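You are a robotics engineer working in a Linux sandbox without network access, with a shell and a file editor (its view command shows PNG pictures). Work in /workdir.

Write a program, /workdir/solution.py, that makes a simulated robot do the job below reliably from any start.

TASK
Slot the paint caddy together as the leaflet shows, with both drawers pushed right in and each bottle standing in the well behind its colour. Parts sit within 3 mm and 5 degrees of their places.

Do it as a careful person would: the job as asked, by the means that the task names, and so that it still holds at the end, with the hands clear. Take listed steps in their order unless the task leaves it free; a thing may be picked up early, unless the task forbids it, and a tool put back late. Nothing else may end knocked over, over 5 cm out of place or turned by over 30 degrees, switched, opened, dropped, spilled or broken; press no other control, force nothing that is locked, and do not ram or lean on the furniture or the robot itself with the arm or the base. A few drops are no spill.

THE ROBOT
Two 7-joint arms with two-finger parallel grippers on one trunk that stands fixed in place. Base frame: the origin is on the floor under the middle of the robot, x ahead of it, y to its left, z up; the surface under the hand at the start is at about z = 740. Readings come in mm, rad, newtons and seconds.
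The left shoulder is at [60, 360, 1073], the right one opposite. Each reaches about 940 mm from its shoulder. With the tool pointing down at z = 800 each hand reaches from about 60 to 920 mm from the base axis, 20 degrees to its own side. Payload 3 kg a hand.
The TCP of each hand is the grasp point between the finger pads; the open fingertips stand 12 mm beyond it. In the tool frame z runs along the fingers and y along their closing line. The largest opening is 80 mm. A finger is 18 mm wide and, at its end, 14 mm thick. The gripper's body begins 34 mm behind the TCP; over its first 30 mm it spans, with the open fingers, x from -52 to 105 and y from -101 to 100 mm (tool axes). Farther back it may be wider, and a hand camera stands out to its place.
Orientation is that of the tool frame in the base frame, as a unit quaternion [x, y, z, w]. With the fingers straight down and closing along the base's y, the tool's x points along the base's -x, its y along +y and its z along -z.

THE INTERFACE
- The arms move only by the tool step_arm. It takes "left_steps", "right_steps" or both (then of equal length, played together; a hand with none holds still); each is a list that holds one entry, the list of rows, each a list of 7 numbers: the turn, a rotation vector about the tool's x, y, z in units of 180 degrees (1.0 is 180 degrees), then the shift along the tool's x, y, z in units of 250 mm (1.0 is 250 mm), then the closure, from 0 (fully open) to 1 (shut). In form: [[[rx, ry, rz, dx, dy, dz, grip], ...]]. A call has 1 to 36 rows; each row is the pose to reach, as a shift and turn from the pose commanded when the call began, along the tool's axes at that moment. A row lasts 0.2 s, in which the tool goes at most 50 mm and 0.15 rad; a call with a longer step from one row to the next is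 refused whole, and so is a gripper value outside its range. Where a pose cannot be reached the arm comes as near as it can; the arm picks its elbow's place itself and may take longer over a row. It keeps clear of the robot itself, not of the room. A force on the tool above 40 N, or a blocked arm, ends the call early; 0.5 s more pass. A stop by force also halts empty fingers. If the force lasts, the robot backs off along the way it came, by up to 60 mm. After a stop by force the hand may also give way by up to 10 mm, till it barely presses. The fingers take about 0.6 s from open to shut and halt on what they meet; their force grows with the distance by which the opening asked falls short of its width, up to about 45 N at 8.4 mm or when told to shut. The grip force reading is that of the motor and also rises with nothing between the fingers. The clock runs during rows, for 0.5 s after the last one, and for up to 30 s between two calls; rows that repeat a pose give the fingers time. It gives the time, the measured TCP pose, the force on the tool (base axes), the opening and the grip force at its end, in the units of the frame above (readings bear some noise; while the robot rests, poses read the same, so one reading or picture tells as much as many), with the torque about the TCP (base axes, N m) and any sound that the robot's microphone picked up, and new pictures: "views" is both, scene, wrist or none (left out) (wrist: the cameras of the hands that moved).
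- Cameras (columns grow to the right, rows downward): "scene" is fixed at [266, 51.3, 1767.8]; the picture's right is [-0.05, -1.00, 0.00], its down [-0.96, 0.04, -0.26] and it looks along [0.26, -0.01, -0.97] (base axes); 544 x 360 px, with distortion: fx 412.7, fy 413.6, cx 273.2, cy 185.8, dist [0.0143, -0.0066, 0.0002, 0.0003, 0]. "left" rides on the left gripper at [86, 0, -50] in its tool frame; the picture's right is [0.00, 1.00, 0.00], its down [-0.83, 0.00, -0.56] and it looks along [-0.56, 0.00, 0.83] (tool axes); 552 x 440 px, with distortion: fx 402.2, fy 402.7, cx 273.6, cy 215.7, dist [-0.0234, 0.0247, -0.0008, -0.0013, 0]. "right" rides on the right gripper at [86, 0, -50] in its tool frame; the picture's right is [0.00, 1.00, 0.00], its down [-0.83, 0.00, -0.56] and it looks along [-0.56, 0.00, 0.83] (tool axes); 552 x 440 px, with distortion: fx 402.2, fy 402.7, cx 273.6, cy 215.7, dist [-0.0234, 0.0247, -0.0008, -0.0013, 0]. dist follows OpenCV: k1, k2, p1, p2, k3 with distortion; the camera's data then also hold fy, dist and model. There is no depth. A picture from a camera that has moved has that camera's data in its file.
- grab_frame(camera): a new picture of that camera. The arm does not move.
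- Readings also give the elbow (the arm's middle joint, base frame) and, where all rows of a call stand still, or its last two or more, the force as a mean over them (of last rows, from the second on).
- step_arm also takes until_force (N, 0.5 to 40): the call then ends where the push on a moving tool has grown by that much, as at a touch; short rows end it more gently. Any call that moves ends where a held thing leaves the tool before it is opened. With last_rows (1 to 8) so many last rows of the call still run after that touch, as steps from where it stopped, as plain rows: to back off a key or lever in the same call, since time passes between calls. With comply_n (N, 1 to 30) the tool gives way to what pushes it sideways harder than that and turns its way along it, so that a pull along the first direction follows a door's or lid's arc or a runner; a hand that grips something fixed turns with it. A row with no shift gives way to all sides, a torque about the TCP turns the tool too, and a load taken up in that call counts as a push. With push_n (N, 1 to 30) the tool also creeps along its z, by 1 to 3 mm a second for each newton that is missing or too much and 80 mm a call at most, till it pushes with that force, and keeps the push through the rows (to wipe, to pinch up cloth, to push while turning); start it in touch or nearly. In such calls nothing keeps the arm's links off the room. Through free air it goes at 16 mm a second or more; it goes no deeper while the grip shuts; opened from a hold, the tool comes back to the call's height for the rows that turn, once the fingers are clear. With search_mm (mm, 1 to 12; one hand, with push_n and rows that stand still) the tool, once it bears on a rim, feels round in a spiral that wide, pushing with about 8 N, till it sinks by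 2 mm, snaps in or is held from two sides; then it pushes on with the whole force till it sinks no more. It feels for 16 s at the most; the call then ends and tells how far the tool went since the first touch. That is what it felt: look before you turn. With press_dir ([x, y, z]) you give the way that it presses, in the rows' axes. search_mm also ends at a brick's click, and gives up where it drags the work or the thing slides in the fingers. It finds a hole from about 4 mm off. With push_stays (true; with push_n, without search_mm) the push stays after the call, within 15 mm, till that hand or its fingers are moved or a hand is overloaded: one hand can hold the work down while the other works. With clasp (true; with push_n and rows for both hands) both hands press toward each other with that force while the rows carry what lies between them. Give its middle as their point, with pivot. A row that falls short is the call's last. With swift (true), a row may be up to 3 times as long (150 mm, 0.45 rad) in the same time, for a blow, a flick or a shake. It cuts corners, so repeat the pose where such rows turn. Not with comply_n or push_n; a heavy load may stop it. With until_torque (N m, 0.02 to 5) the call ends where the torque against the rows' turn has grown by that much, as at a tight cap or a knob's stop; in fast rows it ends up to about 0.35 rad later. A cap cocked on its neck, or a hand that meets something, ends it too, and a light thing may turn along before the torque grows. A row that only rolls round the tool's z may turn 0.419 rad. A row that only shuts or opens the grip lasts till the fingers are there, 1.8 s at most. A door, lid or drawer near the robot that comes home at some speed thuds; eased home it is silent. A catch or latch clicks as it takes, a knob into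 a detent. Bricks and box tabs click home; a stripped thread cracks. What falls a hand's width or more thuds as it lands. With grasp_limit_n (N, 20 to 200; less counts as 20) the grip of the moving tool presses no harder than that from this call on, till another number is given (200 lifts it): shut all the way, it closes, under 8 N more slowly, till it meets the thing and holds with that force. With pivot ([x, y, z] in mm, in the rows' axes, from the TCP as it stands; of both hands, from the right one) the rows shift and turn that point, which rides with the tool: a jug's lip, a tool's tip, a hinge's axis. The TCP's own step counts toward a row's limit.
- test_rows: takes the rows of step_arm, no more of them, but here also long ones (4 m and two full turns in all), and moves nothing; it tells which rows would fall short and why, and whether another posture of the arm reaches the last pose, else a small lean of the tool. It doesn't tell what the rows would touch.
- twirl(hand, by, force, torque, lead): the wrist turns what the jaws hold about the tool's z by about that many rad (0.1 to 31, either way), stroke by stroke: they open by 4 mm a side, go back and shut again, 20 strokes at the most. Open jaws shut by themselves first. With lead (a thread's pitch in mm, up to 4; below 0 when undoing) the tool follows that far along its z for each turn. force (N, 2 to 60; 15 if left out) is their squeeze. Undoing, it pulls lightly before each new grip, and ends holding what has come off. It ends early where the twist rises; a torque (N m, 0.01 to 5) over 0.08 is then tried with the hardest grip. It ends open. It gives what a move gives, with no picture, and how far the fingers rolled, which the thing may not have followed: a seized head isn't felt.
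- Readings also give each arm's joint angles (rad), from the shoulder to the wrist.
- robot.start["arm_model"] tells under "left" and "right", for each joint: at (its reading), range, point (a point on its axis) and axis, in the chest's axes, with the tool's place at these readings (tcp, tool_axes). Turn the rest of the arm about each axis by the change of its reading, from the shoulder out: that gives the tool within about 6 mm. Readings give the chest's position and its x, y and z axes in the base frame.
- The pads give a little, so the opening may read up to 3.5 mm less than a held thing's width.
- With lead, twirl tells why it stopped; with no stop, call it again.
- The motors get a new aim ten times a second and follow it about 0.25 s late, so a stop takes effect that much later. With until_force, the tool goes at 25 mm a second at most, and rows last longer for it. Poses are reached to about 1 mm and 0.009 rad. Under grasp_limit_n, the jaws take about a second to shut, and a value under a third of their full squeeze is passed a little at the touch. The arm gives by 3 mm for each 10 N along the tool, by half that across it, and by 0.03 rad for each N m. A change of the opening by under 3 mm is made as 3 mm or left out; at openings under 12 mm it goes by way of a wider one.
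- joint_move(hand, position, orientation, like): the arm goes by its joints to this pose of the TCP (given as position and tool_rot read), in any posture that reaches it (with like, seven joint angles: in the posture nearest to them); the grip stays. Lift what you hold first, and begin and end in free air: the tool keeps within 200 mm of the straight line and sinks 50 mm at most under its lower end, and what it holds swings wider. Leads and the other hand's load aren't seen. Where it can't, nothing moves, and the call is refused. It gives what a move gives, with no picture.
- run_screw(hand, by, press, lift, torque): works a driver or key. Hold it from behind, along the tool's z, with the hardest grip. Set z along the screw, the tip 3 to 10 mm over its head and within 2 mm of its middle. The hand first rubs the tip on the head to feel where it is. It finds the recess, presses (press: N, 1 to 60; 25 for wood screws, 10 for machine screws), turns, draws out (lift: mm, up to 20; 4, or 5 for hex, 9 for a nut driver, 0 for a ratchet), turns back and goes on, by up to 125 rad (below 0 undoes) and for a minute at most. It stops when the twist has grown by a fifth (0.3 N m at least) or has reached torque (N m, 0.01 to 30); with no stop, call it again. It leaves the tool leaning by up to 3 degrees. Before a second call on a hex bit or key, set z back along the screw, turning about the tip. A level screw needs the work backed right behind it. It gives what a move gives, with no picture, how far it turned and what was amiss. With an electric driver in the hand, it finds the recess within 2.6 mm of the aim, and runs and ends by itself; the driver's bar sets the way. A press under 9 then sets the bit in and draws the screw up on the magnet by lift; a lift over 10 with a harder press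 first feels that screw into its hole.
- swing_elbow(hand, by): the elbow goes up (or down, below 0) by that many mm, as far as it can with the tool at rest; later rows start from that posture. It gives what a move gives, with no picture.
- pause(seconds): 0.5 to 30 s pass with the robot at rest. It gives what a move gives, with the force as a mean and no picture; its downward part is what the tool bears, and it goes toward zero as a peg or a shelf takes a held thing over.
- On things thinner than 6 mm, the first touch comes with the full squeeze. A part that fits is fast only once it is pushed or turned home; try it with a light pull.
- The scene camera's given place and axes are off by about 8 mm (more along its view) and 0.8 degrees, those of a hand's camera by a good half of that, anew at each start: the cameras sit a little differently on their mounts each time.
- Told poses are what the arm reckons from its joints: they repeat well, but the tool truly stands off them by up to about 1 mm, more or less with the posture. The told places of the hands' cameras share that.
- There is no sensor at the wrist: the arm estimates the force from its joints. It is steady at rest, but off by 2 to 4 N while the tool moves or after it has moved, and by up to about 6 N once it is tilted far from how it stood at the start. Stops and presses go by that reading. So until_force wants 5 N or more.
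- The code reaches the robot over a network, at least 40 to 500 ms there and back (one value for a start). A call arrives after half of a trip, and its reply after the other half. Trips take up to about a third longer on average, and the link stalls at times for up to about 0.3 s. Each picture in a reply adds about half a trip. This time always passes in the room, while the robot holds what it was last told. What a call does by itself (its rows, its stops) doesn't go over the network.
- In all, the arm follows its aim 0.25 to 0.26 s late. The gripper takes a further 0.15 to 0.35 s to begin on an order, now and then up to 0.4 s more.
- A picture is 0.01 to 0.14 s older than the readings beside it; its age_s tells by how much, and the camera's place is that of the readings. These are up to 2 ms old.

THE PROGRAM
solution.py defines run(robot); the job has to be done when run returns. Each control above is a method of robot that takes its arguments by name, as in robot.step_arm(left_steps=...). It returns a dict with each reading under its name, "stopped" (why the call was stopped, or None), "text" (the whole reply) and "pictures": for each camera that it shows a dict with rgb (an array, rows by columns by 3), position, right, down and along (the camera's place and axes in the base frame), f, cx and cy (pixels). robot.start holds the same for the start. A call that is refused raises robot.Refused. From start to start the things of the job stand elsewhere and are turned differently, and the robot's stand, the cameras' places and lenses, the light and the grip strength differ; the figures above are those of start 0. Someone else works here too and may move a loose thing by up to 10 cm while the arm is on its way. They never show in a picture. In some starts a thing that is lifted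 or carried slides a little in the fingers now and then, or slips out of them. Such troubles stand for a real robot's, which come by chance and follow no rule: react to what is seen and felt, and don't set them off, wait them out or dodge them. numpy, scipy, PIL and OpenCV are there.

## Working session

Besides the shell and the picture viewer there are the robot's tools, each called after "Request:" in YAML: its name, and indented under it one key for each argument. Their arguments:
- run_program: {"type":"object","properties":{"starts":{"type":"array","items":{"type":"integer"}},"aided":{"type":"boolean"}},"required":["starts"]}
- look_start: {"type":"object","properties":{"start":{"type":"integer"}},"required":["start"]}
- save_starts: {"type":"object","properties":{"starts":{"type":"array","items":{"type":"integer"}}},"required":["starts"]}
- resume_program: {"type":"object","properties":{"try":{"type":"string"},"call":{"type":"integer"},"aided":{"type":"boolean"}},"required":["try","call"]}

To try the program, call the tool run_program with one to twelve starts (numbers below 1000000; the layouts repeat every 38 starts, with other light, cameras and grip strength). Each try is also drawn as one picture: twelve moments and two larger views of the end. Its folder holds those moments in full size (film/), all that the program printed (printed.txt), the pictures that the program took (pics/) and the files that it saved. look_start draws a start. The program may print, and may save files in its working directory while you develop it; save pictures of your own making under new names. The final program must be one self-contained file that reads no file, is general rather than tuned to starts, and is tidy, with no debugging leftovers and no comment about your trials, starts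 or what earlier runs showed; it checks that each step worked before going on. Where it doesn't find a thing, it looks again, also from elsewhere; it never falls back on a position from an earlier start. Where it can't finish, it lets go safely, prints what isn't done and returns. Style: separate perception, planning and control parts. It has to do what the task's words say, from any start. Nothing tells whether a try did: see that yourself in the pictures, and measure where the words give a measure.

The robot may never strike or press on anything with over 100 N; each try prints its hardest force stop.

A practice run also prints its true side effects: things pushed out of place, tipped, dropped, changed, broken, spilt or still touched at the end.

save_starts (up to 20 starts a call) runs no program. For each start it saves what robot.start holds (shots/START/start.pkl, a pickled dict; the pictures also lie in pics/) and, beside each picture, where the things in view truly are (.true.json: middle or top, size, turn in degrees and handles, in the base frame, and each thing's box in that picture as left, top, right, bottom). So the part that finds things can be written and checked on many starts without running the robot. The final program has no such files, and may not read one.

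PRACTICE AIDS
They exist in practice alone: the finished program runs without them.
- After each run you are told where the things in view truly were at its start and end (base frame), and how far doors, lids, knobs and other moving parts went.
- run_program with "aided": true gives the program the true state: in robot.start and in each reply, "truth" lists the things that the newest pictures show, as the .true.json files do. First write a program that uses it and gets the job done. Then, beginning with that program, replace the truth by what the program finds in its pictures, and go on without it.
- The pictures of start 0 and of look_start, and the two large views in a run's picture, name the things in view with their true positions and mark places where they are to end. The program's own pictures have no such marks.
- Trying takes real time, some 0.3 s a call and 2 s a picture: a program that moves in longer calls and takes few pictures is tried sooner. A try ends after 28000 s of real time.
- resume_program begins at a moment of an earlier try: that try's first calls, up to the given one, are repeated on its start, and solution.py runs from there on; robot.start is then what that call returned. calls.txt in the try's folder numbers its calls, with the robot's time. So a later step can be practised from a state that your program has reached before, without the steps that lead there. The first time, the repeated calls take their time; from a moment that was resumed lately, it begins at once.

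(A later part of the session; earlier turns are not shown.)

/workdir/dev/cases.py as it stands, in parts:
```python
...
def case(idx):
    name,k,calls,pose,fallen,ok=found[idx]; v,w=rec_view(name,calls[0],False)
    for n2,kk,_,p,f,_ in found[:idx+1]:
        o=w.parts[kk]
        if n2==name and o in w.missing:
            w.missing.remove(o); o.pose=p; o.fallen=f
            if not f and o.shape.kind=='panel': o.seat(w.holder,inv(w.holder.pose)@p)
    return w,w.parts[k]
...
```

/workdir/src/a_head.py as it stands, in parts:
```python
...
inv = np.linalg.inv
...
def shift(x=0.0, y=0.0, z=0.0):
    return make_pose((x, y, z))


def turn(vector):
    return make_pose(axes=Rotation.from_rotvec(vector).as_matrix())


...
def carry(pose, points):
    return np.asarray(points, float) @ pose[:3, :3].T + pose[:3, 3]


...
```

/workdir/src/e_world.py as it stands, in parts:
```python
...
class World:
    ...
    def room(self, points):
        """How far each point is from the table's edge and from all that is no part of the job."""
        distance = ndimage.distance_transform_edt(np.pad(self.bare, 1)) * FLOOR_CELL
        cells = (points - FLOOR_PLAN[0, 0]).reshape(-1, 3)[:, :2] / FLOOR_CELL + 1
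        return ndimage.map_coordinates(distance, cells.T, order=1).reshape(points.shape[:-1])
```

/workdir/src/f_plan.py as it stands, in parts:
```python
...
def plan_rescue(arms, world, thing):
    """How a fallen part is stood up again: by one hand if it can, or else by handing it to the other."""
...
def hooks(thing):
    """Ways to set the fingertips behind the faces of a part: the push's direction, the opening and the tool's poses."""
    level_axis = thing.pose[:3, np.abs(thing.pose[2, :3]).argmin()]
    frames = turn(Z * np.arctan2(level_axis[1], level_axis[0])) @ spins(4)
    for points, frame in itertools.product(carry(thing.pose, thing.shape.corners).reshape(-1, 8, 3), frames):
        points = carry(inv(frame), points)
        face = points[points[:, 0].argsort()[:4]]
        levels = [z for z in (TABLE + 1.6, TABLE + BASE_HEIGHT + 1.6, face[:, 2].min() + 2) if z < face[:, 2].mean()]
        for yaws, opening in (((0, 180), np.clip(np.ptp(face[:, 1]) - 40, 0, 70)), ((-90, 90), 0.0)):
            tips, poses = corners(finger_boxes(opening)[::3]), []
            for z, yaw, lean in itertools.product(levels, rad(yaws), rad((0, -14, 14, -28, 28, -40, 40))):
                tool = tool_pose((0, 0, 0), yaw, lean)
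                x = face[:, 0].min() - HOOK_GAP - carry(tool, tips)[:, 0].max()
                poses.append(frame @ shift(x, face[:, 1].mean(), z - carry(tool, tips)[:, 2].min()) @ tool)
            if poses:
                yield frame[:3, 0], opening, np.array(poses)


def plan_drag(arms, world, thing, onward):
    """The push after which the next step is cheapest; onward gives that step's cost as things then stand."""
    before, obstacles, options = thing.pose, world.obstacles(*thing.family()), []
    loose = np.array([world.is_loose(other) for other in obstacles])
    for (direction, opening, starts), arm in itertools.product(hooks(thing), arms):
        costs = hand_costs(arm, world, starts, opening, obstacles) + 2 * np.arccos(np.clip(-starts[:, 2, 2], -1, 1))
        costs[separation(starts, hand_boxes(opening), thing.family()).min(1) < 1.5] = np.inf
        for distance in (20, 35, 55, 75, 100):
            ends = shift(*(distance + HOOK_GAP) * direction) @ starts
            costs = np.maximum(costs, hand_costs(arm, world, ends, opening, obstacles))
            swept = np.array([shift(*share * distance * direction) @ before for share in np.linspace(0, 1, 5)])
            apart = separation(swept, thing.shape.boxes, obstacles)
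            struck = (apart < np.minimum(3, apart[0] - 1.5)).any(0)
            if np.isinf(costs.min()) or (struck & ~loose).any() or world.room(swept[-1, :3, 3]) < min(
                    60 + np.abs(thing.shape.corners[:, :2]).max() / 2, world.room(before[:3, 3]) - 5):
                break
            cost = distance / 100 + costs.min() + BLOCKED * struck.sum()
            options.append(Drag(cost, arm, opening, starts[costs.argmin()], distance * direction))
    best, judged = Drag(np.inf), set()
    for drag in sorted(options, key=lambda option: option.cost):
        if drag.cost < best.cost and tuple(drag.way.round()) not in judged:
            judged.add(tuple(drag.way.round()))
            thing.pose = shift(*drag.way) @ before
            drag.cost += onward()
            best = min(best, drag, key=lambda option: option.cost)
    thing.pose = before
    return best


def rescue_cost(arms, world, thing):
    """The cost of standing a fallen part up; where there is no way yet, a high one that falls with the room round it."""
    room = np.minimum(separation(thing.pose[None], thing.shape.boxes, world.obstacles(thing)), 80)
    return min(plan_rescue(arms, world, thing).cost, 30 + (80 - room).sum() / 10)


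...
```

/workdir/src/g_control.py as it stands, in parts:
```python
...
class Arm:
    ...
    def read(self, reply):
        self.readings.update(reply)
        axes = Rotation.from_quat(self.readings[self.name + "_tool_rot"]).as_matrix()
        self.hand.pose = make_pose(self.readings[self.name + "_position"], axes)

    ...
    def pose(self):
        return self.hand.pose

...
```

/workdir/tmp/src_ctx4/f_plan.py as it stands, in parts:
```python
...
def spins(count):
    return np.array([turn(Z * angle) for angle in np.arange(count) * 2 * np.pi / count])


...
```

```bash
cd /workdir && cat src/h_job.py
```

```text
# ======================================================================================
# The job
# ======================================================================================

SURVEY = {"right": ((440, -320, -20), (690, -320, -15), (690, -50, -15)),
          "left": ((440, 240, -20), (690, 240, -15), (440, -30, -20))}  # x, y and pitch of the tool
PLAY = {"panel": 0.8, "top": 0.7, "bottle": 0.9, "drawer": 0.5}  # how well a part must be lined up
ATTEMPTS = 8


class Scout:
    """Moving the hands about the table, and looking with their cameras."""

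    def __init__(self, robot):
        readings = dict(robot.start)
        self.arms = [Arm(robot, name, readings) for name in ("right", "left")]
        self.first_views = [arm.view_of(robot.start) for arm in self.arms]
        self.world = World()
        self.sought = set()  # parts that have been looked for in vain

    def other(self, arm):
        return self.arms[arm is self.arms[0]]

    def go(self, arm, pose):
        obstacles = self.world.obstacles() + [marker(self.other(arm).pose, self.other(arm).boxes())]
        arm.move(*plan_travel(arm.reach, arm.aim, pose, arm.boxes(), obstacles), pace=STEADY if arm.held else FAST)

    def withdraw(self, arm):
        if not arm.at_rest:
            self.go(arm, arm.rest)

    def travel(self, arm, pose):
        """Take a hand to a pose, with the other one out of the way."""
        self.withdraw(self.other(arm))
        self.go(arm, pose)

    def above(self, arm, pose):
        """The pose, raised till the hand and its load are well clear of what stands there."""
        return raised(pose, arm.boxes(), max(TRAVEL_LEVEL, self.world.skyline(pose[:3, 3])) + 15)

    def lift(self, arm):
        arm.move(self.above(arm, arm.aim), pace=STEADY)

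    def look(self, arm, around=True):
        """Take a picture and bring the held part, and all around it, up to date. Returns it and the things seen."""
        view = arm.look()
        if arm.held:
            self.world.track(view, arm.held, in_the_fingers(arm.pose, arm.held.shape))
        return view, self.world.observe(view) if around else []

    def expect(self, arm, thing):
        """Look at a thing; it counts as missing unless it is seen."""
        if thing not in self.look(arm)[1] and not thing.fallen:
            self.world.lose(thing)

    def need(self, *things):
        for thing in things:
            if thing.root() in self.world.missing:
                raise Setback(f"the {thing.root().name} is not to be seen")

    def view_point(self, point, distance, heading, pitch=rad(-15)):
        """Go to look at a point with the hand that suits; heading gives the wanted yaw for an arm."""
        arms = [arm for arm in self.arms if arm.held] or self.arms
        plans = [plan_view(arm, self.world, point, distance, heading(arm), pitch) for arm in arms]
        best = np.argmin([cost + 0.5 * arm.at_rest for arm, (_, cost) in zip(arms, plans)])
        if np.isinf(plans[best][1]):
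            raise Setback("there is no place to look from")
        if not arms[best].held:
            arms[best].set_opening(OPEN)
        self.travel(arms[best], plans[best][0])
        return self.look(arms[best])

    def survey(self, offset=0.0):
        """Look over the whole table from above. Returns the views."""
        views = []
        for arm in self.arms:
            arm.set_opening(OPEN)
            for x, y, pitch in SURVEY[arm.name]:
                self.travel(arm, tool_pose((x, y + offset, TABLE + 325), 0.0, rad(pitch)))
                views.append(arm.look())
        return views

    def get_bearings(self):
        """Find all parts, learn how the cameras sit on the hands and map the free table."""
        world = self.world
        views = self.survey() + self.first_views
        detect_leaflet(views, world.leaflet)
        world.discover(views, [thing for thing in world.missing if thing.shape is not BOTTLE])
        for arm in self.arms[::-1]:
            own = [view for view in views if view.mount is arm.mount]
            wooden = [thing.pose[:3, 3] for thing in world.standing()] or [np.array([600, 0, TABLE])]
            point = min(wooden, key=lambda p: np.linalg.norm(p[:2] - (560, 100 * arm.reach.side)))
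            for yaw, pitch in ((80, -10), (0, -25), (-40, 10), (-100, -10)):
                heading = arm.reach.azimuth(point) + arm.reach.side * rad(yaw)
                pose, cost = plan_view(arm, world, point, 300, heading, rad(pitch))
                if np.isfinite(cost):
                    self.travel(arm, pose)
                    own.append(arm.look())
                    views.append(own[-1])
            world.calibrate(own)
        world.discover(views[::-1], list(world.missing))
        world.map_mat(views)

    def look_round(self, thing, point):
        """Search the table round a point from three sides, for a missing part and for what it has knocked."""
        world, point, views = self.world, np.r_[point[:2], TABLE], []
        for yaw in rad((0, 70, -70)):
            views.append(self.view_point(point, 330, lambda arm: arm.reach.azimuth(point) + yaw)[0])
            world.discover(views[-1:], [thing])
        if thing not in world.missing and False in [world.track(view, thing, NUDGED) for view in views]:
            world.lose(thing)
        for first_round in (True, False):
            for other in world.missing[::-1]:
                if other is thing or np.linalg.norm(other.pose[:2, 3] - point[:2]) < 150:
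                    world.search_fallen(views, other, point)
            for panel in list(world.holder.children) if first_round else []:
                verdicts = [world.is_seated(view, panel) for view in views]
                if verdicts.count(False) > verdicts.count(True):
                    world.lose(panel)

    def find_missing(self):
        """Look for what is not where it was: first round there, then all over the table."""
        world, searched = self.world, set(self.sought)
        while nearby := [thing for thing in world.missing if thing not in searched and thing.pose[:2, 3].any()]:
            searched.add(nearby[0])
            self.look_round(nearby[0], nearby[0].pose[:3, 3])
        for offset in (50, -50):
            if set(world.missing) - self.sought and not any(arm.held for arm in self.arms):
                views, wanted = self.survey(offset), list(world.missing)
                for view in views:
                    world.observe(view)
                world.discover(views, list(world.missing))
                for thing in wanted:
                    found = thing not in world.missing
                    self.look_round(thing, thing.pose[:3, 3] if found else likeliest_spot(views, thing, world.scene(), world.room))
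        self.sought = set(world.missing)


class Handler(Scout):
    """Taking parts, moving them and putting them down."""

    def __init__(self, robot):
        super().__init__(robot)
        self.taken_from = None
        self.pushes = Counter()

    def grip(self, arm, thing, grasp):
        """Close the fingers on a part, after a look from above it and another one from round it."""
        world, root, planned, boxes = self.world, thing.root(), thing.pose, hand_boxes(grasp.opening)
        arm.set_opening(grasp.opening)
        self.travel(arm, self.above(arm, backed_off(planned @ grasp.pose, 30)))
        self.expect(arm, root)
        target = thing.pose @ grasp.pose
        if root in world.missing or gap(planned, thing.pose)[0] > 10:
            raise Setback(f"the {thing.name} has been moved")
        if separation(target[None], boxes, world.obstacles(thing)).min() < -1:
            raise Setback(f"something is in the way of the {thing.name}")
        near = backed_off(target, 30)
        arm.move(raised(near, boxes), pace=STEADY)
        if arm.feel(near, target, force=12):
            self.look(arm)
            if root in world.missing or gap(target, thing.pose @ grasp.pose)[0] > 5:
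                raise Setback(f"the {thing.name} has been moved")
            if arm.close_on(grasp):
                return
        world.lose(root if root is world.base else thing)
        raise Setback(f"the fingers did not get hold of the {thing.name}")

    def pick(self, thing, plan):
        """Take a part up, and pass it to the other hand if that is the plan. Returns the last leg of the plan."""
        thing.pose = plan.source
        self.grip(plan.arm, thing, plan.grasp)
        self.taken_from = thing.pose
        plan.arm.take(thing, plan.grasp)
        plan.arm.move(backed_off(plan.arm.aim, 12), pace=GENTLE)
        self.lift(plan.arm)
        if plan.onward:
            self.hand_over(plan)
        return plan.legs()[-1]

    def hand_over(self, plan):
        giver, taker, grasp, thing = plan.arm, plan.onward.arm, plan.onward.grasp, plan.arm.held
        self.travel(giver, plan.goal @ plan.grasp.pose)
        self.look(giver, around=False)
        pose = thing.pose @ inv(plan.goal) @ plan.onward.source
        taker.set_opening(grasp.opening)
        self.go(taker, pose @ grasp.pose @ shift(z=-STAND_OFF))
        taker.move(pose @ grasp.pose @ shift(z=-45), pace=STEADY)
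        taken = taker.feel(pose @ grasp.pose, force=10) and taker.close_on(grasp)
        if taken:
            thing.pose = pose
            taker.take(thing, grasp)
        freed = giver if taken else taker
        freed.set_opening((plan.grasp if taken else grasp).opening)
        freed.move(freed.aim @ shift(z=-STAND_OFF), pace=STEADY)
        self.withdraw(freed)
        if not taken:
            raise Setback(f"the other hand did not get hold of the {thing.name}")
        self.look(taker, around=False)

    def hover(self, arm, frame, place, vantage=np.eye(4)):
        """Carry the held part to above its place, and see the frame from there, wherever it has got to."""
        for _ in range(3):
            planned = frame.pose
            self.travel(arm, self.above(arm, arm.tool_for(frame.pose @ vantage @ place)))
            self.expect(arm, frame)
            if frame in self.world.missing:
                self.find_missing()
                self.need(frame)
                continue
            target = arm.tool_for(frame.pose @ place)
            if hand_costs(arm, self.world, target[None], arm.grasp.opening, self.world.obstacles())[0] >= BLOCKED + 4:
                break
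            if gap(planned, frame.pose)[0] < 10:
                return
        raise Setback(f"the way to the place of the {arm.held.name} is not free")

    def line_up(self, arm, frame, place):
        """Hold a part just short of its place in a frame, as a picture taken there confirms."""
        tolerance = PLAY[arm.held.shape.kind]
        for _ in range(4):
            target = frame.pose @ place
            arm.move(arm.tool_for(target), pace=GENTLE)
            arm.settle(target, tolerance)
            self.look(arm, around=arm.held.shape is not TOP)
            self.need(frame)
            if misfit(arm.held, frame.pose @ place) < tolerance + 0.3:
                return
        arm.settle(frame.pose @ place, tolerance)

    def slot_in(self, arm, frame, place):
        """Lower the held part into its slots or its well, and let go once it is down."""
        thing = arm.held
        depth = BLOCK - PLATE if thing.shape is BOTTLE else TAB
        ahead = unit((place @ inv(thing.local))[:3, 0] * (1, 1, 0))
        for error in (0, 0, 1.2, -1.2):
            # The top hides what is under it, so the frame is looked at with the top drawn back.
            self.hover(arm, frame, place, vantage=shift(*-55 * ahead * (thing.shape is TOP)))
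            self.line_up(arm, frame, shift(*error * ahead + (depth + 5) * Z) @ place)
            level = (frame.pose @ place)[2, 3]
            arm.feel(shift(z=level - thing.pose[2, 3] - 0.5) @ arm.aim)
            if thing.pose[2, 3] - level < depth / 2:
                arm.let_go()
                thing.seat(frame, place)
                self.lift(arm)
                return self.confirm(self.look(arm)[0], thing)
            arm.move(shift(z=6) @ arm.aim, pace=GENTLE)
        raise Setback(f"the {thing.name} does not go in")

    def confirm(self, view, thing):
        """Go on counting a part as seated only if this view, or else one from another side, shows it in its place."""
        sides = iter(yaw_of(thing.parent.pose) + rad((90, 50, 130)))
        while not self.world.is_seated(view, thing):
            if (side := next(sides, None)) is None:
                self.world.lose(thing)
                raise Setback(f"the {thing.name} is not in its place")
            view, _ = self.view_point(thing.pose[:3, 3], 230, lambda _: side)

    def set_down(self, arm, goal):
        """Lower the held part till it rests, and let go of it."""
        thing = arm.held
        self.travel(arm, self.above(arm, arm.tool_for(goal)))
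        self.look(arm)
        arm.move(arm.tool_for(shift(z=15) @ goal), pace=GENTLE)
        arm.feel(arm.tool_for(shift(z=-2) @ goal))
        arm.let_go()
        self.lift(arm)
        if thing.shape.kind == "panel" or not thing.upright:
            self.world.lose(thing)
        else:
            self.expect(arm, thing)

    def put_down(self, arm, goal):
        """Leave the held part at one of its resting places."""
        thing, holder = arm.held, self.world.holder
        if thing.shape.kind == "panel":
            places = alike(self.world.empty_places(thing, holder), thing.shape).reshape(-1, 4, 4)
            self.slot_in(arm, holder, min(places, key=lambda place: np.dot(gap(holder.pose @ place, goal), (1, 100))))
        else:
            self.set_down(arm, goal)

    def put_away(self, arm):
        """Get rid of the held part: to a resting place, or else back to where it came from."""
        places = resting_places(self.arms, self.world, arm.held)
        goal, cost = best_goal(arm, self.world, arm.held, arm.grasp, *places)
        if cost < BLOCKED + 2:
            self.put_down(arm, goal)
        else:
            self.set_down(arm, self.taken_from)

    def clear_way(self, boxes_at, ignoring, depth=0):
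        """Park the first loose part that is in the way of these boxes at these poses. Returns whether one was."""
        world = self.world
        in_way = [t for boxes, poses in boxes_at for t in blockers(world, np.array(poses), boxes, world.obstacles(*ignoring))]
        in_way = [thing for thing in in_way if world.is_loose(thing)]
        if in_way:
            keep_out = [marker(pose, boxes) for boxes, poses in boxes_at for pose in poses]
            self.park(in_way[0], plan_parking(self.arms, world, in_way[0], keep_out), depth + 1)
        return bool(in_way)

    def is_blocked(self, thing, plan, depth=0):
        if plan.arm is None or depth > 3:
            raise Setback(f"there is no way to take the {thing.name}")
        hands = [(hand_boxes(leg.grasp.opening), [leg.source @ leg.grasp.pose, leg.goal @ leg.grasp.pose]) for leg in plan.legs()]
        return self.clear_way(hands, [thing], depth)

    def park(self, thing, plan, depth=0):
        """Carry out a plan that ends at a resting place, or else do the first thing that clears its way."""
        if not self.is_blocked(thing, plan, depth):
            last = self.pick(thing, plan)
            self.put_down(last.arm, last.goal)

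    def push(self, things, onward):
        """Push one of the things to where the next step gets cheapest. Returns whether there was a way."""
        world = self.world
        plans = [(plan_drag(self.arms, world, thing, partial(onward, thing)), thing) for thing in things if self.pushes[thing] < 8]
        drag, thing = min(plans, key=lambda plan: plan[0].cost, default=(Drag(np.inf), None))
        if drag.arm is None:
            return False
        arm, planned = drag.arm, thing.pose
        shifts = [shift(*drag.way * share) for share in (0, 0.3, 0.65, 1)]
        if self.clear_way([(hand_boxes(drag.opening), shifts @ drag.start), (thing.shape.boxes, shifts[1:] @ planned)], thing.family()):
            return True
        self.pushes[thing] += 1
        arm.set_opening(drag.opening)
        self.travel(arm, self.above(arm, drag.start))
        self.expect(arm, thing)
        if thing in world.missing or gap(planned, thing.pose)[0] > 10:
            raise Setback(f"the {thing.name} has been moved")
        start, direction = shift(*(thing.pose - planned)[:2, 3]) @ drag.start, unit(drag.way)
        if arm.feel(start, force=10):
            arm.feel(shift(*drag.way + HOOK_GAP * direction) @ start, force=20)
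            thing.pose = shift(*max((arm.pose - start)[:3, 3] @ direction - HOOK_GAP, 0) * direction) @ thing.pose
            arm.move(shift(*-4 * direction) @ arm.aim, pace=GENTLE)
        self.lift(arm)
        if thing.fallen:
            world.lose(thing)
        else:
            self.expect(arm, thing)
        return True

    def slide(self, handle, plan, room=()):
        """Slide what a panel stands in by that panel, or else park a part that is in the way. Returns whether it slid."""
        carrier, arm = handle.parent, plan.arm
        hands = plan.path @ handle.local @ plan.grasp.pose
        swept = [(carrier.shape.boxes + [[-4], [4]], plan.path[2:]), (hand_boxes(plan.grasp.opening), hands), *room]
        if self.clear_way(swept, carrier.family()):
            return False
        self.grip(arm, handle, plan.grasp)
        hold, grip = inv(plan.path[0]) @ shift(z=0.7) @ arm.aim, inv(carrier.pose) @ arm.pose
        arm.follow([pose for leg in zip(plan.path, plan.path[1:]) for pose in arm.reach.line(*(leg @ hold), (15, 0.1))])
        carrier.pose = arm.pose @ inv(grip)
        arm.set_opening(plan.grasp.opening)
        self.lift(arm)
        self.expect(arm, carrier)
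        return True

    def take_stock(self):
        """Find what is missing, and stand up what has fallen as far as that can be done now."""
        world = self.world
        for _ in range(12):
            self.find_missing()
            fallen = [thing for thing in world.standing() if thing.fallen]
            plans = [(plan_rescue(self.arms, world, thing), thing) for thing in fallen]
            plan, thing = min(plans, key=lambda pair: pair[0].cost, default=(Transfer(np.inf), None))
            if plan.arm is not None:
                self.park(thing, plan)
            elif not self.push(fallen, partial(rescue_cost, self.arms, world)):
                return

    def fetch(self, things, places, costs=0.0):
        """Pick up one of the things in a way that suits one of the places in the base. Returns the arm and that place."""
        world = self.world

        def direct(thing):
            goals = world.base.pose @ np.array(places)
            return plan_transfers(self.arms, world, thing, [thing.pose], goals, FITTING_GRASPS[thing.shape], costs)[0]

        def by_stages(thing):
            if not world.is_loose(thing):
                return Transfer(np.inf)
            return plan_parking(self.arms, world, thing, goals=world.base.pose @ np.array(places))

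        for _ in range(10):
            self.take_stock()
            self.need(world.base)
            ready = [thing for thing in things if thing in world.scene() and not thing.fallen and thing.parent is not world.base]
            if not ready:
                raise Setback(f"no {things[0].name} is ready to be taken")
            thing, plan = min(((thing, direct(thing)) for thing in ready), key=lambda pair: pair[1].cost)
            staged = by_stages(thing) if plan.cost > 5 else Transfer(np.inf)
            if staged.cost + 2 < plan.cost:
                self.park(thing, staged)
            elif plan.arm is None:
                movable = [thing, world.base] if world.is_loose(thing) else [world.base]
                if not self.push(movable, lambda _: min(direct(thing).cost, by_stages(thing).cost + 4)):
                    raise Setback(f"the {thing.name} is out of reach")
            elif not self.is_blocked(thing, plan):
                place = inv(world.base.pose) @ plan.goal
                return self.pick(thing, plan).arm, place
        raise Setback(f"the way to the {things[0].name} does not get free")

    def recover(self):
        """After a setback: put away what is still held, open the hands and raise them."""
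        self.sought = set()
        for arm in sorted(self.arms, key=lambda arm: arm.held is not None):
            if arm.held and not arm.has_hold():
                self.world.lose(arm.held)
            if arm.held:
                self.lift(arm)
                self.put_away(arm)
            elif arm.asked_opening == 0:
                arm.set_opening(arm.opening + 16)
            if lowest(arm.aim, arm.boxes()) < TRAVEL_LEVEL:
                arm.move(backed_off(arm.aim, 30), pace=GENTLE)
            self.lift(arm)


class Job(Handler):
    """The leaflet's steps, each with its checks."""

    def __init__(self, robot):
        super().__init__(robot)
        self.once_done = set()

    def bring_holder_near(self):
        """Slide the holder a little, if one of its panels is hard to reach where it stands."""
        world, holder = self.world, self.world.holder
        for _ in range(6):
            self.take_stock()
            self.need(holder)
            sites, costs = holder_sites(self.arms, world)
            plans = [(plan_slide(self.arms, world, panel, sites, costs), panel) for panel in holder.children]
            plan, handle = min(plans, key=lambda pair: pair[0].cost)
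            if plan.arm is None or self.slide(handle, plan):
                return

    def site_base(self):
        """Slide the base, by a panel that stands in it, to where both hands can work on it from the front."""
        world, base = self.world, self.world.base
        for _ in range(10):
            self.take_stock()
            self.need(base)
            plan = plan_slide(self.arms, world, base.children[0], *base_sites(self.arms, world))
            world.site = base.pose if plan.arm is None else plan.path[-1]
            if plan.arm is None or self.slide(base.children[0], plan, room=[(WORK_SPACE, [world.site])]):
                return

    def make_room(self):
        """Set aside the parts that the growing caddy would hem in."""
        for thing in self.world.standing():
            if self.world.is_loose(thing) and thing not in self.world.missing and is_hemmed_in(self.arms, self.world, thing):
                plan = plan_parking(self.arms, self.world, thing)
                if plan.arm is not None:
                    self.park(thing, plan)

    def fit_part(self, things):
        base = self.world.base
        places = self.world.empty_places(things[0], base)
        arm, place = self.fetch(things, places, [abs(place[0, 3]) / 130 for place in places])
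        self.slot_in(arm, base, place)

    def enter_drawer(self):
        """Carry a drawer to an empty opening and slide it in as far as the fingers can go with it. Returns it."""
        world, base = self.world, self.world.base
        arm, place = self.fetch(world.drawers, [place @ DRAWER_OUT for place in world.empty_places(world.drawers[0], base)])
        drawer, place = arm.held, place @ inv(DRAWER_OUT)
        for side, height in ((1, 1), (-1, 1), (1, 0.3), (-1, 1.7)):
            first, *way = place @ drawer_way(side, height)
            self.hover(arm, base, place @ DRAWER_OUT, vantage=shift(0, 25, 110))
            arm.move(*(arm.tool_for(base.pose @ shift(0, -8, z) @ first) for z in (110, 0)), pace=STEADY)
            self.line_up(arm, base, first)
            before, hold = base.pose, inv(base.pose @ first) @ arm.aim
            # A drawer that catches does not stop the hand: it shoves the caddy along.
            went = arm.feel(*(before @ np.array(way) @ hold)) and base in self.look(arm)[1]
            if went and (inv(before) @ base.pose)[1, 3] < 3 and arm.feel(before @ place @ DRAWER_LET_GO @ hold):
                arm.let_go()
                drawer.seat(base, place @ DRAWER_LET_GO @ shift(z=-1))
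                arm.move(before @ shift(y=-8) @ inv(before) @ arm.aim, pace=GENTLE)
                self.lift(arm)
                return drawer
            arm.move(before @ place @ shift(0, -86, height) @ hold, pace=GENTLE)
        raise Setback("the drawer does not go in")

    def push_home(self, drawer):
        """Push a drawer right in with the shut fingers."""
        base, x = self.world.base, drawer.local[0, 3]
        stroke = np.array([pushing_pose(x, DRAWER_Y - 33 + y) for y in (-42, 3)])
        for _ in range(5):
            self.take_stock()
            self.need(base)
            if not self.clear_way([(hand_boxes(0), base.pose @ stroke)], base.family()):
                break
        arm = min(self.arms, key=lambda a: a.reach.strain(base.pose @ stroke).max() + 2 * a.at_rest)
        arm.set_opening(0)
        self.travel(arm, raised(base.pose @ stroke[0], arm.boxes(), TRAVEL_LEVEL + 50))
        self.look(arm)
        self.need(base)
        start, end = base.pose @ stroke
        arm.move(raised(start, arm.boxes()), pace=STEADY)
        if arm.feel(start, force=12):
            arm.feel(end, force=12)
            arm.move(start, pace=GENTLE)
        self.lift(arm)
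        drawer.local = shift(x, DRAWER_Y, BASE_HEIGHT)

    def view_front(self):
        base = self.world.base
        view, seen = self.view_point(carry(base.pose, (0, -30, 45)), 230, lambda _: yaw_of(base.pose) + np.pi / 2, rad(5))
        if base not in seen:
            self.world.lose(base)
            self.need(base)
        return view

    def check_drawer(self, view, drawer):
        front = drawer_front(view, self.world.base, drawer.local[0, 3])
        if front is None or front < DRAWER_Y - 33 - 2.7:
            drawer.local = drawer.local @ shift(y=-20)
            raise Setback("the drawer is not right in")

    def fit_drawer(self):
        entered = [d for d in self.world.drawers if d.parent is self.world.base and d.local[1, 3] < DRAWER_Y - 1]
        drawer = entered[0] if entered else self.enter_drawer()
        self.push_home(drawer)
        self.check_drawer(self.view_front(), drawer)

    def fit_bottle(self, bottle):
        for _ in range(3):
            if self.world.well_colours() is None:
                self.view_front()
        if self.world.well_colours() is None:
            raise Setback("the colours before the wells are not clear")
        self.fit_part([bottle])

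    def inspect(self):
        """Look the caddy over once more; what is not in its place becomes a step to do again."""
        view = self.view_front()
        for drawer in self.world.drawers:
            self.check_drawer(view, drawer)
        for bottle in self.world.bottles:
            self.confirm(view, bottle)

    def steps_left(self):
        """The steps that are still to do, in the leaflet's order, each with its name."""
        world = self.world
        fitted = Counter(t.shape for t in world.base.children if t.shape is not DRAWER or t.local[1, 3] > DRAWER_Y - 1)
        sited = fitted[TOP] or world.site is not None and misfit(world.base, world.site) < 25
        short_panel = partial(self.fit_part, world.short_panels)
        steps = [("survey of the table", None, self.get_bearings),
                 ("placing of the holder", None, self.bring_holder_near),
                 ("first short panel", fitted[SHORT_PANEL] > 0, short_panel),
                 ("placing of the base", sited, self.site_base),
                 ("clearing round the base", None, self.make_room),
                 ("second short panel", fitted[SHORT_PANEL] > 1, short_panel),
                 ("third short panel", fitted[SHORT_PANEL] > 2, short_panel),
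                 ("back panel", fitted[BACK_PANEL], partial(self.fit_part, [world.back_panel])),
                 ("top", fitted[TOP], partial(self.fit_part, [world.top])),
                 ("first drawer", fitted[DRAWER] > 0, self.fit_drawer),
                 ("second drawer", fitted[DRAWER] > 1, self.fit_drawer),
                 *((b.name, b.parent is world.base, partial(self.fit_bottle, b)) for b in world.bottles[::-1]),
                 ("last check", None, self.inspect)]
        return [(name, step) for name, done, step in steps if not (name in self.once_done if done is None else done)]

    def attempt(self, name, step):
        """Try a step. Returns whether it went through."""
        try:
            step()
        except Setback as setback:
            print(f"{name}: {setback}")
            return False
        return True

    def wind_up(self):
        """Leave nothing in the hands, and take them clear of the table."""
        self.attempt("putting away", self.recover)
        for arm in self.arms:
            if arm.held:
                self.attempt("letting go", partial(self.set_down, arm, self.taken_from))
            self.attempt("withdrawing", partial(self.withdraw, arm))

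    def run(self):
        tries, in_order = Counter(), True
        while (left := self.steps_left()) and tries[left[0][0]] < ATTEMPTS:
            name, step = left[0]
            tries[name] += 1
            in_order = in_order or self.attempt(name, self.recover) and self.attempt(name, self.take_stock)
            if in_order and name == self.steps_left()[0][0]:
                in_order = self.attempt(name, step)
                self.once_done |= {name} if in_order else set()
        self.wind_up()
        print("Not done: " + ", ".join(name for name, _ in left) if left else "The caddy is put together.")


def run(robot):
    Job(robot).run()
```

```bash
cd /workdir && cat src/e_world.py src/g_control.py
```

```text
FLOOR_CELL = 5.0
FLOOR_PLAN = np.dstack([*np.meshgrid(np.arange(200, 1101, FLOOR_CELL), np.arange(-600, 601, FLOOR_CELL), indexing="ij"),
                        np.full((181, 241), TABLE)])
NUDGED = looseness((3, 3, 1), (0.3, 0.3, 3))
LYING_STILL = looseness((1.5, 1.5, 0.5), (0.7, 0.7, 1.5))
IN_ITS_PLACE = looseness((3, 3, 3), (2, 2, 2))


def lowest(poses, boxes):
    """The height of the lowest corner of the boxes at each pose."""
    return (poses[..., 2, :3] @ corners(boxes).T).min(-1) + poses[..., 2, 3]


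def set_on_table(thing):
    """Correct a thing's pose so that it stands flat on the table."""
    thing.pose = flat_pose(*thing.pose[:2, 3], yaw_of(thing.pose))


def in_the_fingers(tool, shape):
    """A prior for a held part: it can slide and turn only in the plane of the pads."""
    slide, swing = (1.5, 1.5) if shape is BOTTLE else (3, 4)
    return looseness((slide, 0.6, 3), (0.6, swing, 0.6), tool[:3, :3])


def drawer_front(view, caddy, x):
    """Where a drawer's white front meets the base, as a y in the caddy's frame, or None if no front shows."""
    ys = np.arange(-42, -30, 0.25)
    line = np.array([[(x + across, y, BASE_HEIGHT) for across in range(-22, 23, 4)] for y in ys])
    board, front = (view.sample(view.tint, view.project(carry(caddy.pose, line + step))) for step in (-1.2 * Y, 1.2 * Z))
    contrast = np.median((board - front) @ (1, -1, 0), axis=1)
    return ys[contrast > 0.9 * contrast.max()].mean() if contrast.max() > 0.08 else None


class World:
    """What is known of the table: where the parts are, and where the mat is bare."""

    def __init__(self):
        self.holder, self.base, self.top = Thing("panel holder", HOLDER), Thing("base", BASE), Thing("top", TOP)
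        self.short_panels = [Thing("short panel", SHORT_PANEL) for _ in SLOT_X]
        self.back_panel = Thing("back panel", BACK_PANEL)
        self.drawers = [Thing("drawer", DRAWER) for _ in DRAWER_X]
        self.bottles = [Thing(colour + " bottle", BOTTLE, colour=colour) for colour in COLOURS]
        self.leaflet = Thing("leaflet", leaflet_shape(), leaflet_pose(FLOOR_PLAN[-1, 0, 0], 0, -np.pi / 2))
        self.parts = [self.holder, self.top, self.base, *self.drawers, *self.bottles, *self.short_panels, self.back_panel]
        for panel in self.parts[-4:]:
            panel.seat(self.holder, self.empty_places(panel, self.holder)[0])
        self.missing = [thing for thing in self.parts if thing.parent is None]
        self.bare = np.zeros(FLOOR_PLAN.shape[:2], bool)
        self.dot_votes = np.zeros((len(WELL_X), len(COLOURS)))
        self.site = None  # where the caddy is to be built, once that is chosen

    def scene(self):
        """All parts whose place is known."""
        return [thing for thing in self.parts if thing.root() not in self.missing]

    def standing(self):
        """The known parts that are neither held nor seated in another one."""
        return [thing for thing in self.scene() if thing.parent is None]

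    def obstacles(self, *without):
        return [t for t in self.scene() if t.root() in self.parts and t not in without] + [self.leaflet]

    def skyline(self, point):
        """The height of the tallest part near a point."""
        near = [t for t in self.obstacles()[:-1] if np.linalg.norm((t.pose[:3, 3] - point)[:2]) < 130]
        return max((carry(t.pose, t.shape.corners)[:, 2].max() for t in near), default=TABLE)

    def is_loose(self, thing):
        """Whether a part stands by itself, so that it can simply be set aside."""
        return thing in (self.top, *self.drawers, *self.bottles) and thing.parent is None and not thing.fallen

    def empty_places(self, thing, frame):
        """The places that a part may take in the base or the holder, in their frame."""
        places = PLACES[frame.shape].get(thing.shape, [])
        if thing.shape is BOTTLE:
            places = [place for place, colour in zip(places, self.well_colours() or ()) if colour == thing.colour]
        taken = [other.local for other in frame.children if other.shape is thing.shape]
        return [place for place in places if all(gap(place, pose)[0] > 35 for pose in taken)]

    def well_colours(self):
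        """The colour that belongs to each well, or None while the dots seen leave it in doubt."""
        orders = sorted(itertools.permutations(range(len(COLOURS))), key=lambda o: -self.dot_votes[range(len(o)), o].sum())
        best, second = (self.dot_votes[range(len(order)), order].sum() for order in orders[:2])
        return [COLOURS[k] for k in orders[0]] if best >= second + 2 else None

    def lose(self, thing):
        thing.unseat()
        if thing not in self.missing:
            self.missing.append(thing)

    def search(self, view, thing, centre, span):
        """Look near the centre for a missing part that stands on the table. Returns whether it was found."""
        found = thing.shape.kind != "panel" and detect(view, thing, self.scene(), centre, span)
        if found:
            self.missing.remove(thing)
            thing.fallen = False
        return found

    def search_fallen(self, views, thing, centre):
        """Look near the centre for a missing part that may lie anyhow, or may be in a place of its own after all."""
        if thing not in (self.holder, self.base) and detect_in_space(views, thing, self.scene(), centre, self.room):
            self.missing.remove(thing)
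            thing.fallen = thing.shape.kind == "panel" or not thing.upright or abs(thing.pose[2, 3] - TABLE) > 2.5 or (
                thing.shape.mismatch(thing.pose, flat_pose(*thing.pose[:2, 3], yaw_of(thing.pose))) > 4)
            for frame in (self.holder, self.base):
                for place in self.empty_places(thing, frame):
                    if thing.shape.mismatch(thing.pose, frame.pose @ place) < 3.5:
                        thing.seat(frame, place)

    def track(self, view, thing, prior):
        """Refit a thing where it is thought to be. Returns whether it is there, or None if the view cannot tell."""
        before, scene = thing.pose, self.scene()
        count = family_support(view, thing, scene)[1]
        if count < 14:
            return None
        fit([view], [thing], scene, [16 * prior], (1.5, 0.8))
        near, share = thing.pose, family_support(view, thing, scene)[0]
        if share < (0.75 if thing.shape is BOTTLE else 0.92):
            thing.pose = before
            fit([view], [thing], scene, [prior])
            wide_share = family_support(view, thing, scene)[0]
            thing.pose, share = (thing.pose, wide_share) if wide_share > share + 0.06 else (near, share)
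        if thing.shape is BOTTLE:
            share = min(share + 0.2, 1.5 * bottle_colour(view, thing, scene))
        if share > 0.6:
            return True
        thing.pose = before
        return False if count >= (30 if thing.shape is BOTTLE else 50) and share < 0.45 else None

    def is_seated(self, view, thing):
        """Whether a part is in the place that it is thought to be seated in, or None if the view cannot tell."""
        place = thing.local
        there = self.track(view, thing, IN_ITS_PLACE)
        distance, angle = gap(thing.local, place)
        thing.local = place
        return there and bool(distance < 2.2 and angle < rad(4))

    def observe(self, view):
        """Bring all that stands in a view up to date. Returns the things that were seen."""
        seen = []
        for thing in self.standing():
            if not thing.fallen:
                set_on_table(thing)
            there = self.track(view, thing, LYING_STILL if thing.fallen else NUDGED)
            if there:
                seen.append(thing)
            elif there is not None:
                self.lose(thing)
        for thing in list(self.missing):
            centre = thing.pose[:3, 3]
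            if view.in_frame(view.project(centre), -150) and self.search(view, thing, centre, 130):
                seen.append(thing)
        if self.top.root() in seen and self.top.upright:
            for well, colour in enumerate(dot_colours(view, self.top, self.scene())):
                self.dot_votes[well] += np.array(COLOURS) == colour
        return seen

    def discover(self, views, things):
        """Search whole views for those of the things that are missing."""
        for view, thing in itertools.product(views, things):
            if thing in self.missing:
                self.search(view, thing, view.on_level(view.centre, TABLE), 300)

    def calibrate(self, views):
        """Fit one camera's error on its mount, together with the wooden parts that its views show."""
        things, scene = [t for t in self.standing() if t.shape is not BOTTLE], self.scene()
        priors = [ON_TABLE] * len(things)
        for thing in things:
            set_on_table(thing)
        fit(views, things, scene, priors, (10, 10, 6, 3, 1.5), calibrate=True)
        moved = [(view, thing) for view in views for thing in things if family_support(view, thing, scene)[0] < 0.5]
        fit(views, things, scene, priors, (1.5, 0.8, 0.8), calibrate=True, skip=moved)

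    def map_mat(self, views):
        """Note where the mat is bare, or is covered only by parts that are kept track of."""
        for view in views:
            seen = view.sees(FLOOR_PLAN.reshape(-1, 3), []).reshape(self.bare.shape)
            self.bare |= seen & (view.sample(view.mask("mat"), view.project(FLOOR_PLAN)) > 0.5)
        along = np.arange(-450, 451, FLOOR_CELL)
        behind = flat_pose(*self.leaflet.pose[:2, 3], yaw_of(self.leaflet.pose)) @ shift(y=30)
        beside = along[self.room(carry(behind, along[:, None] * X)) > 12]
        self.leaflet.shape = leaflet_shape((beside[beside < 0].max(initial=-450), beside[beside > 0].min(initial=450)))
        for thing in self.standing():
            extent = np.abs(thing.shape.corners).max(0) + 20
            self.bare |= (np.abs(carry(inv(thing.pose), FLOOR_PLAN)) < extent)[..., :2].all(2)

    def room(self, points):
        """How far each point is from the table's edge and from all that is no part of the job."""
        distance = ndimage.distance_transform_edt(np.pad(self.bare, 1)) * FLOOR_CELL
        cells = (points - FLOOR_PLAN[0, 0]).reshape(-1, 3)[:, :2] / FLOOR_CELL + 1
        return ndimage.map_coordinates(distance, cells.T, order=1).reshape(points.shape[:-1])


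# ======================================================================================
# Control
# ======================================================================================

class Setback(Exception):
    """A step has not worked. The job takes stock and tries it again."""


class Arm:
    """One arm with its gripper and camera. A part that it holds is seated in its hand."""

    def __init__(self, robot, name, readings):
        self.robot, self.name, self.readings = robot, name, readings
        chest = make_pose(readings["chest position"], np.transpose(readings["chest axes"]))
        self.reach = Reach(readings["arm_model"][name], chest)
        self.mount = Mount()
        self.hand = Thing(name + " hand", None)
        self.read({})
        self.aim, self.asked_opening, self.grasp = self.pose, OPEN, None
        self.rest = tool_pose((400, 480 * self.reach.side, 1080), 0.0)

    def read(self, reply):
        self.readings.update(reply)
        axes = Rotation.from_quat(self.readings[self.name + "_tool_rot"]).as_matrix()
        self.hand.pose = make_pose(self.readings[self.name + "_position"], axes)

    @property
    def pose(self):
        return self.hand.pose

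    @property
    def opening(self):
        return self.readings[self.name + "_grip_width"]

    @property
    def held(self):
        return self.hand.children[0] if self.hand.children else None

    @property
    def at_rest(self):
        return gap(self.pose, self.rest)[0] < 10

    def boxes(self):
        """Boxes round the hand and what it holds, in the tool's axes."""
        loads = [carry(thing.local, thing.shape.corners) for thing in self.hand.children]
        return np.array([*hand_boxes(self.opening), *([load.min(0), load.max(0)] for load in loads)])

    def view_of(self, reply):
        return View(reply["pictures"][self.name], self.mount, self.pose, self.opening)

    def look(self):
        reply = self.robot.grab_frame(camera=self.name)
        self.read(reply)
        return self.view_of(reply)

    def follow(self, poses, **options):
        """Run through the poses, one to a row. Returns False if the robot stopped on the way."""
        for first in range(0, len(poses), 36):
            batch = poses[first:first + 36]
            steps = inv(self.aim) @ np.array(batch)
            rows = [[*map(float, (*twist(step) / np.pi, *step[:3, 3] / 250, 1 - self.asked_opening / OPEN))] for step in steps]
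            try:
                reply = self.robot.step_arm(**{self.name + "_steps": [rows]}, **options)
            except self.robot.Refused as refusal:
                raise Setback(f"a move of the {self.name} hand was refused: {refusal}") from refusal
            self.read(reply)
            # The commanded pose is not told; it is reckoned from the rows and drawn toward the readings.
            error = inv(batch[-1]) @ self.pose
            astray = reply["stopped"] or np.linalg.norm(error[:3, 3]) > 3 or np.linalg.norm(twist(error)) > 0.025
            self.aim = self.pose if astray else batch[-1] @ nudge(0.2 * np.r_[error[:3, 3], twist(error)])
            if self.held and not self.has_hold():
                raise Setback(f"the {self.held.name} has slipped out of the fingers")
            if reply["stopped"]:
                return False
        return True

    def move(self, *waypoints, pace=FAST):
        """Move in straight lines through free air, with a halt at each corner."""
        poses, last = [], self.aim
        for waypoint in waypoints:
            if max(np.array(gap(last, waypoint)) / (0.1, 0.001)) > 1:
                poses += self.reach.line(last, waypoint, pace) + [waypoint]
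                last = waypoint
        went = self.follow(poses)
        distance, angle = gap(self.pose, waypoints[-1])
        if not went or distance > 6 or angle > 0.06:
            raise Setback(f"the {self.name} hand did not get where it was sent")

    def settle(self, target, tolerance):
        """Get the held part as near to a pose as the joints' friction allows, by a few small corrections."""
        for _ in range(5):
            if misfit(self.held, target) < tolerance:
                break
            error = inv(self.pose) @ self.tool_for(target)
            self.move(self.aim @ nudge(0.6 * np.r_[error[:3, 3], twist(error)]), pace=GENTLE)

    def tool_for(self, target):
        """The tool's pose that puts the held part at the target."""
        return target @ inv(self.held.local)

    def feel(self, *waypoints, force=8.0):
        """Move slowly through the waypoints till something resists. Returns whether it got to the last."""
        legs = zip((self.aim, *waypoints), waypoints)
        return self.follow([pose for leg in legs for pose in self.reach.line(*leg, (4.0, 0.03))], until_force=force)

    def set_opening(self, opening):
        opening = float(np.clip(opening, 0, OPEN))
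        if opening != self.asked_opening:
            self.asked_opening = opening
            self.follow([self.aim] * 2)

    def close_on(self, grasp):
        """Shut the fingers. Returns whether they hold something of the width expected."""
        self.set_opening(0)
        return grasp.width - 4 < self.opening < grasp.width + 2.5

    def take(self, thing, grasp):
        """Note that the fingers have closed on a part: the pads centre it and set it square between them."""
        error = inv(grasp.pose) @ inv(thing.pose) @ self.pose
        thing.seat(self.hand, inv(grasp.pose @ nudge(np.r_[error[:3, 3], twist(error)] * (1, 0, 1, 0, 1, 0))))
        self.grasp = grasp

    def has_hold(self):
        return self.opening > self.grasp.width - 4

    def let_go(self):
        self.held.unseat()
        self.set_opening(self.grasp.opening)
```

```bash
cd /workdir && cat dev/cases.py dev/e12.py dev/build.py dev/lg.sh dev/drops.py; ls dev tmp | head -100
```

```text
exec(open('/workdir/dev/tools.py').read())
arms=[FakeArm(n,ST0) for n in ('right','left')]
found=pickle.load(open('/workdir/tmp/found.pkl','rb'))
def case(idx):
    name,k,calls,pose,fallen,ok=found[idx]; v,w=rec_view(name,calls[0],False)
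    for n2,kk,_,p,f,_ in found[:idx+1]:
        o=w.parts[kk]
        if n2==name and o in w.missing:
            w.missing.remove(o); o.pose=p; o.fallen=f
            if not f and o.shape.kind=='panel': o.seat(w.holder,inv(w.holder.pose)@p)
    return w,w.parts[k]
if __name__=='__main__':
  ims=[]
  for idx in (0,24,37):
    w,t=case(idx); ob=w.obstacles(t); print(idx,'room',w.room(t.pose[:3,3])); ims.append(draw(w,str(idx)))
    for d,op,S in hooks(t):
        own=separation(S,hand_boxes(op),[t]).min(1)>=1.5
        print(' ',d[:2],round(op),[np.where(own,hand_costs(a,w,S,op,ob),np.inf).min().round(1).item() for a in arms],'rooms',w.room(t.pose[:3,3]+np.outer((20,55),d)).round(),'sep',[separation((shift(*k*d)@t.pose)[None],t.shape.boxes,ob).min().round(1).item() for k in (0,5,20,55)])
  show(ims,cols=3)
exec(open('/workdir/dev/tools.py').read())
arms=[FakeArm(n,ST0) for n in ('right','left')]
found=pickle.load(open('/workdir/tmp/found.pkl','rb')); prev={}
def lean(p): return round(np.degrees(np.arccos(-p[2,2])))
for idx,(name,k,calls,pose,fallen,ok) in enumerate(found):
    v,w=rec_view(name,calls[0],False); t=w.parts[k]; pv=prev.setdefault(name,{}); pv[k]=(pose,fallen)
    for kk,(p,f) in pv.items():
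        o=w.parts[kk]
        if o in w.missing:
            w.missing.remove(o); o.pose=p; o.fallen=f
            if not f and o.shape.kind=='panel': o.seat(w.holder,inv(w.holder.pose)@p)
    if not fallen: continue
    t0=time.time(); P=plan_rescue(arms,w,t)
    msg=[f'{L.arm.name[0]} w{L.grasp.width} lean {lean(L.source@L.grasp.pose)}>{lean(L.goal@L.grasp.pose)} tcp {L.grasp.pose[:3,3].round()}' for L in P.legs()] if P.arm else ['NONE picks',[len(rescue_picks(a,w,t)) for a in arms],resting_places(arms,w,t)[1][:3]]
    print(idx,t.name[:8],'%.1f'%P.cost,*msg,'%.0fs'%(time.time()-t0),flush=True)
# build.py [run call [extra.py]] : dev build, optionally resuming
import sys,glob,pickle,base64,zlib
src=''.join(open(f).read() for f in sorted(glob.glob('/workdir/src/*.py'))); hooks=open('/workdir/dev/hooks.py').read()
a=[x for x in sys.argv[1:] if not x.endswith('.py')]; extra=''.join(open(x).read() for x in sys.argv[1:] if x.endswith('.py'))
if a:
    rec=pickle.load(open(glob.glob(f'/workdir/runs/{a[0]}*')[0]+'/rec.pkl','rb')); n=int(a[1]); enc=lambda o:base64.b64encode(zlib.compress(pickle.dumps(o)))
    st=rec['states'].get(n) or [v[13] for v in rec['views'] if v[2]==n][0]
    hooks=hooks.replace('RESUME = None',f'RESUME = ({n},{enc(st)},{enc(rec["static"])})')
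open('/workdir/solution.py','w').write(src+hooks+extra)
#!/bin/bash
# lg.sh run [regex] : short log
grep -E "${2:-LOOK|CONFIRM|SETBACK|====|feel|FRONT|Error}" /workdir/runs/$1*/log.txt | sed -E 's/fit_short_panel>|fit_part>|fetch>|fit_drawer>|fit_bottle>| cpu0\.[0-9]|panel //g; s/stopped in row ([0-9]+).*/STOP\1/; s/  +/ /g' | cut -c1-${3:-200}

def TEST(job):
    job.get_bearings(); w = job.world; rng = np.random.default_rng(int(w.base.pose[0, 3] * 10))
    order = [w.panels[k] for k in rng.permutation(4)] + w.drawers[:1] + w.bottles + [w.top]
    for thing in order:
        try:
            if thing.root() in w.missing: continue
            plan = plan_transfers(job.arms, w, thing, [thing.pose], [thing.pose], FITTING_GRASPS[thing.shape])[0]
            if plan.arm is None or plan.cost > 5: continue
            arm = plan.arm; thing.pose = plan.source
            job.grip(arm, thing, plan.grasp); arm.take(thing, plan.grasp)
            arm.move(shift(z=12) @ arm.aim, pace=GENTLE)
            a = rng.uniform(0, 6.3); r = rng.uniform(2, 6)
            tilt = turn(np.r_[rng.normal(size=2), 0] * (0.02 if thing.shape.kind == 'panel' else 0.15))
            arm.move(shift(r * np.cos(a), r * np.sin(a), rng.uniform(35, 75)) @ arm.aim @ tilt, pace=STEADY)
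            arm.let_go(); w.lose(thing); log('DROP', w.parts.index(thing), thing.name); job.lift(arm)
            point = np.r_[thing.pose[:2, 3], TABLE]; thing.pose = shift(*point)
            for distance, yaw in ((330, 0), (330, 70), (330, -70)):
                arms = [plan_view(a, w, point, distance, a.reach.azimuth(point) + rad(yaw), rad(-15)) for a in job.arms]
                k = int(np.argmin([c + (a is not arm) for a, (_, c) in zip(job.arms, arms)])); job.arms[k].set_opening(OPEN)
                job.travel(job.arms[k], arms[k][0]); job.arms[k].look(); _VIEWS[-1][1] += f' DROP {w.parts.index(thing)}'
        except Setback:
            for a in job.arms:
                if a.held: w.lose(a.held)
                a.set_opening(max(a.opening, 24)); job.lift(a)
dev:
build.py
cases.py
drops.py
e1.py
e10.py
e11.py
e12.py
e2.py
e3.py
e4.py
e5.py
e6.py
e7.py
e8.py
e9.py
fake.py
held.py
hooks.py
lg.sh
lib0.py
ov.py
tools.py

tmp:
a.png
b.png
c.png
cal0.pkl
col.py
d.png
e.png
f0.txt
f1.txt
found.pkl
lay.py
leaf.pkl
m0.png
o.txt
rect.py
src_ctx4
t1.py
t10.py
t2.py
t20.py
t21.py
t22.py
t23.py
t24.py
t25.py
t3.py
t4.py
t5.py
t6.py
t7.py
t8.py
t9.py
v.py
x1.py
```

```bash
cd /workdir && python - <<'E'
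p='src/f_plan.py'; s=open(p).read()
old=s[s.index('    level_axis = thing.pose[:3, np.abs(thing.pose[2, :3]).argmin()]'):s.index('        levels = [z for z in')]
new='''    level_axis = thing.pose[:3, np.abs(thing.pose[2, :3]).argmin()]
    frames = turn(Z * np.arctan2(level_axis[1], level_axis[0])) @ spins(8)
    sides = [(frame, 4) for frame in frames[::2]] + [(frame, 2) for frame in frames[1::2] if thing.fallen]
    for points, (frame, count) in itertools.product(carry(thing.pose, thing.shape.corners).reshape(-1, 8, 3), sides):
        points = carry(inv(frame), points)
        face = points[points[:, 0].argsort()[:count]]
'''
s=s.replace(old,new)
s=s.replace('"""Ways to set the fingertips behind the faces of a part: the push\'s direction, the opening and the tool\'s poses."""','"""Ways to set the fingertips behind a face or an edge: the push\'s direction, the opening and the tool\'s poses."""')
old=s[s.index('            if np.isinf(costs.min()) or (struck & ~loose).any() or world.room(swept'):s.index('            cost = distance / 100 + costs.min()')]
new='''            room, room_before = (world.room(carry(pose, thing.shape.corners)).min() for pose in swept[[-1, 0]])
            if np.isinf(costs.min()) or (struck & ~loose).any() or room < min(12, room_before + 1):
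                break
'''
s=s.replace(old,new)
s=s.replace("30 + (80 - room).sum() / 10)","30 + 10 * ((1 - room / 80) ** 2).sum())")
open(p,'w').write(s)
E
cat > dev/e13.py <<'E'
exec(open('/workdir/dev/cases.py').read().split("if __name__")[0])
for idx in map(int,sys.argv[1:]):
    w,t=case(idx); t0=time.time(); out=[]
    for n in range(5):
        P=plan_rescue(arms,w,t)
        if P.arm: out.append('RESCUE %.1f'%P.cost); break
        D=plan_drag(arms,w,t,partial(rescue_cost,arms,w,t))
        if D.arm is None: out.append('NONE'); break
        out.append(f'{D.arm.name[0]} {D.way[:2].round()} op{D.opening:.0f} c{D.cost:.1f}'); t.pose=shift(*D.way)@t.pose
    print(idx,t.name,*out,'%.0fs'%(time.time()-t0),sep=' | ',flush=True)
E
timeout 560 python dev/e13.py 0 24 37 30 17 18 33
```

```text
0 | back panel | l [ 4. 20.] op0 c41.0 | l [ 11. -16.] op0 c42.9 | l [34. -6.] op0 c42.8 | l [45. 31.] op40 c37.6 | l [62. 43.] op0 c32.7 | 11s
24 | short panel | l [20. -4.] op0 c47.8 | r [20. -4.] op0 c53.8 | l [-20.   4.] op0 c53.3 | r [20. -4.] op0 c53.8 | l [-20.   4.] op0 c53.3 | 14s
37 | blue bottle | r [13. 33.] op0 c48.4 | r [-14.  32.] op0 c49.2 | r [ 14. -32.] op0 c42.9 | r [-14.  32.] op0 c49.2 | r [ 14. -32.] op0 c42.9 | 23s
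30 | blue bottle | NONE | 1s
17 | short panel | l [12. 16.] op0 c55.0 | l [-12. -16.] op0 c53.2 | l [12. 16.] op0 c55.0 | l [-12. -16.] op0 c53.2 | l [12. 16.] op0 c55.0 | 8s
18 | back panel | l [ 59. -46.] op0 c43.3 | l [20.  2.] op40 c42.2 | l [-12. -16.] op0 c44.1 | r [12. 16.] op0 c42.7 | l [-12. -16.] op0 c44.1 | 10s
33 | back panel | l [ 69. -28.] op0 c44.3 | l [38. 93.] op0 c34.3 | l [13. 32.] op0 c30.9 | l [18.  8.] op0 c30.2 | l [  8. -18.] op1 c30.6 | 15s
```

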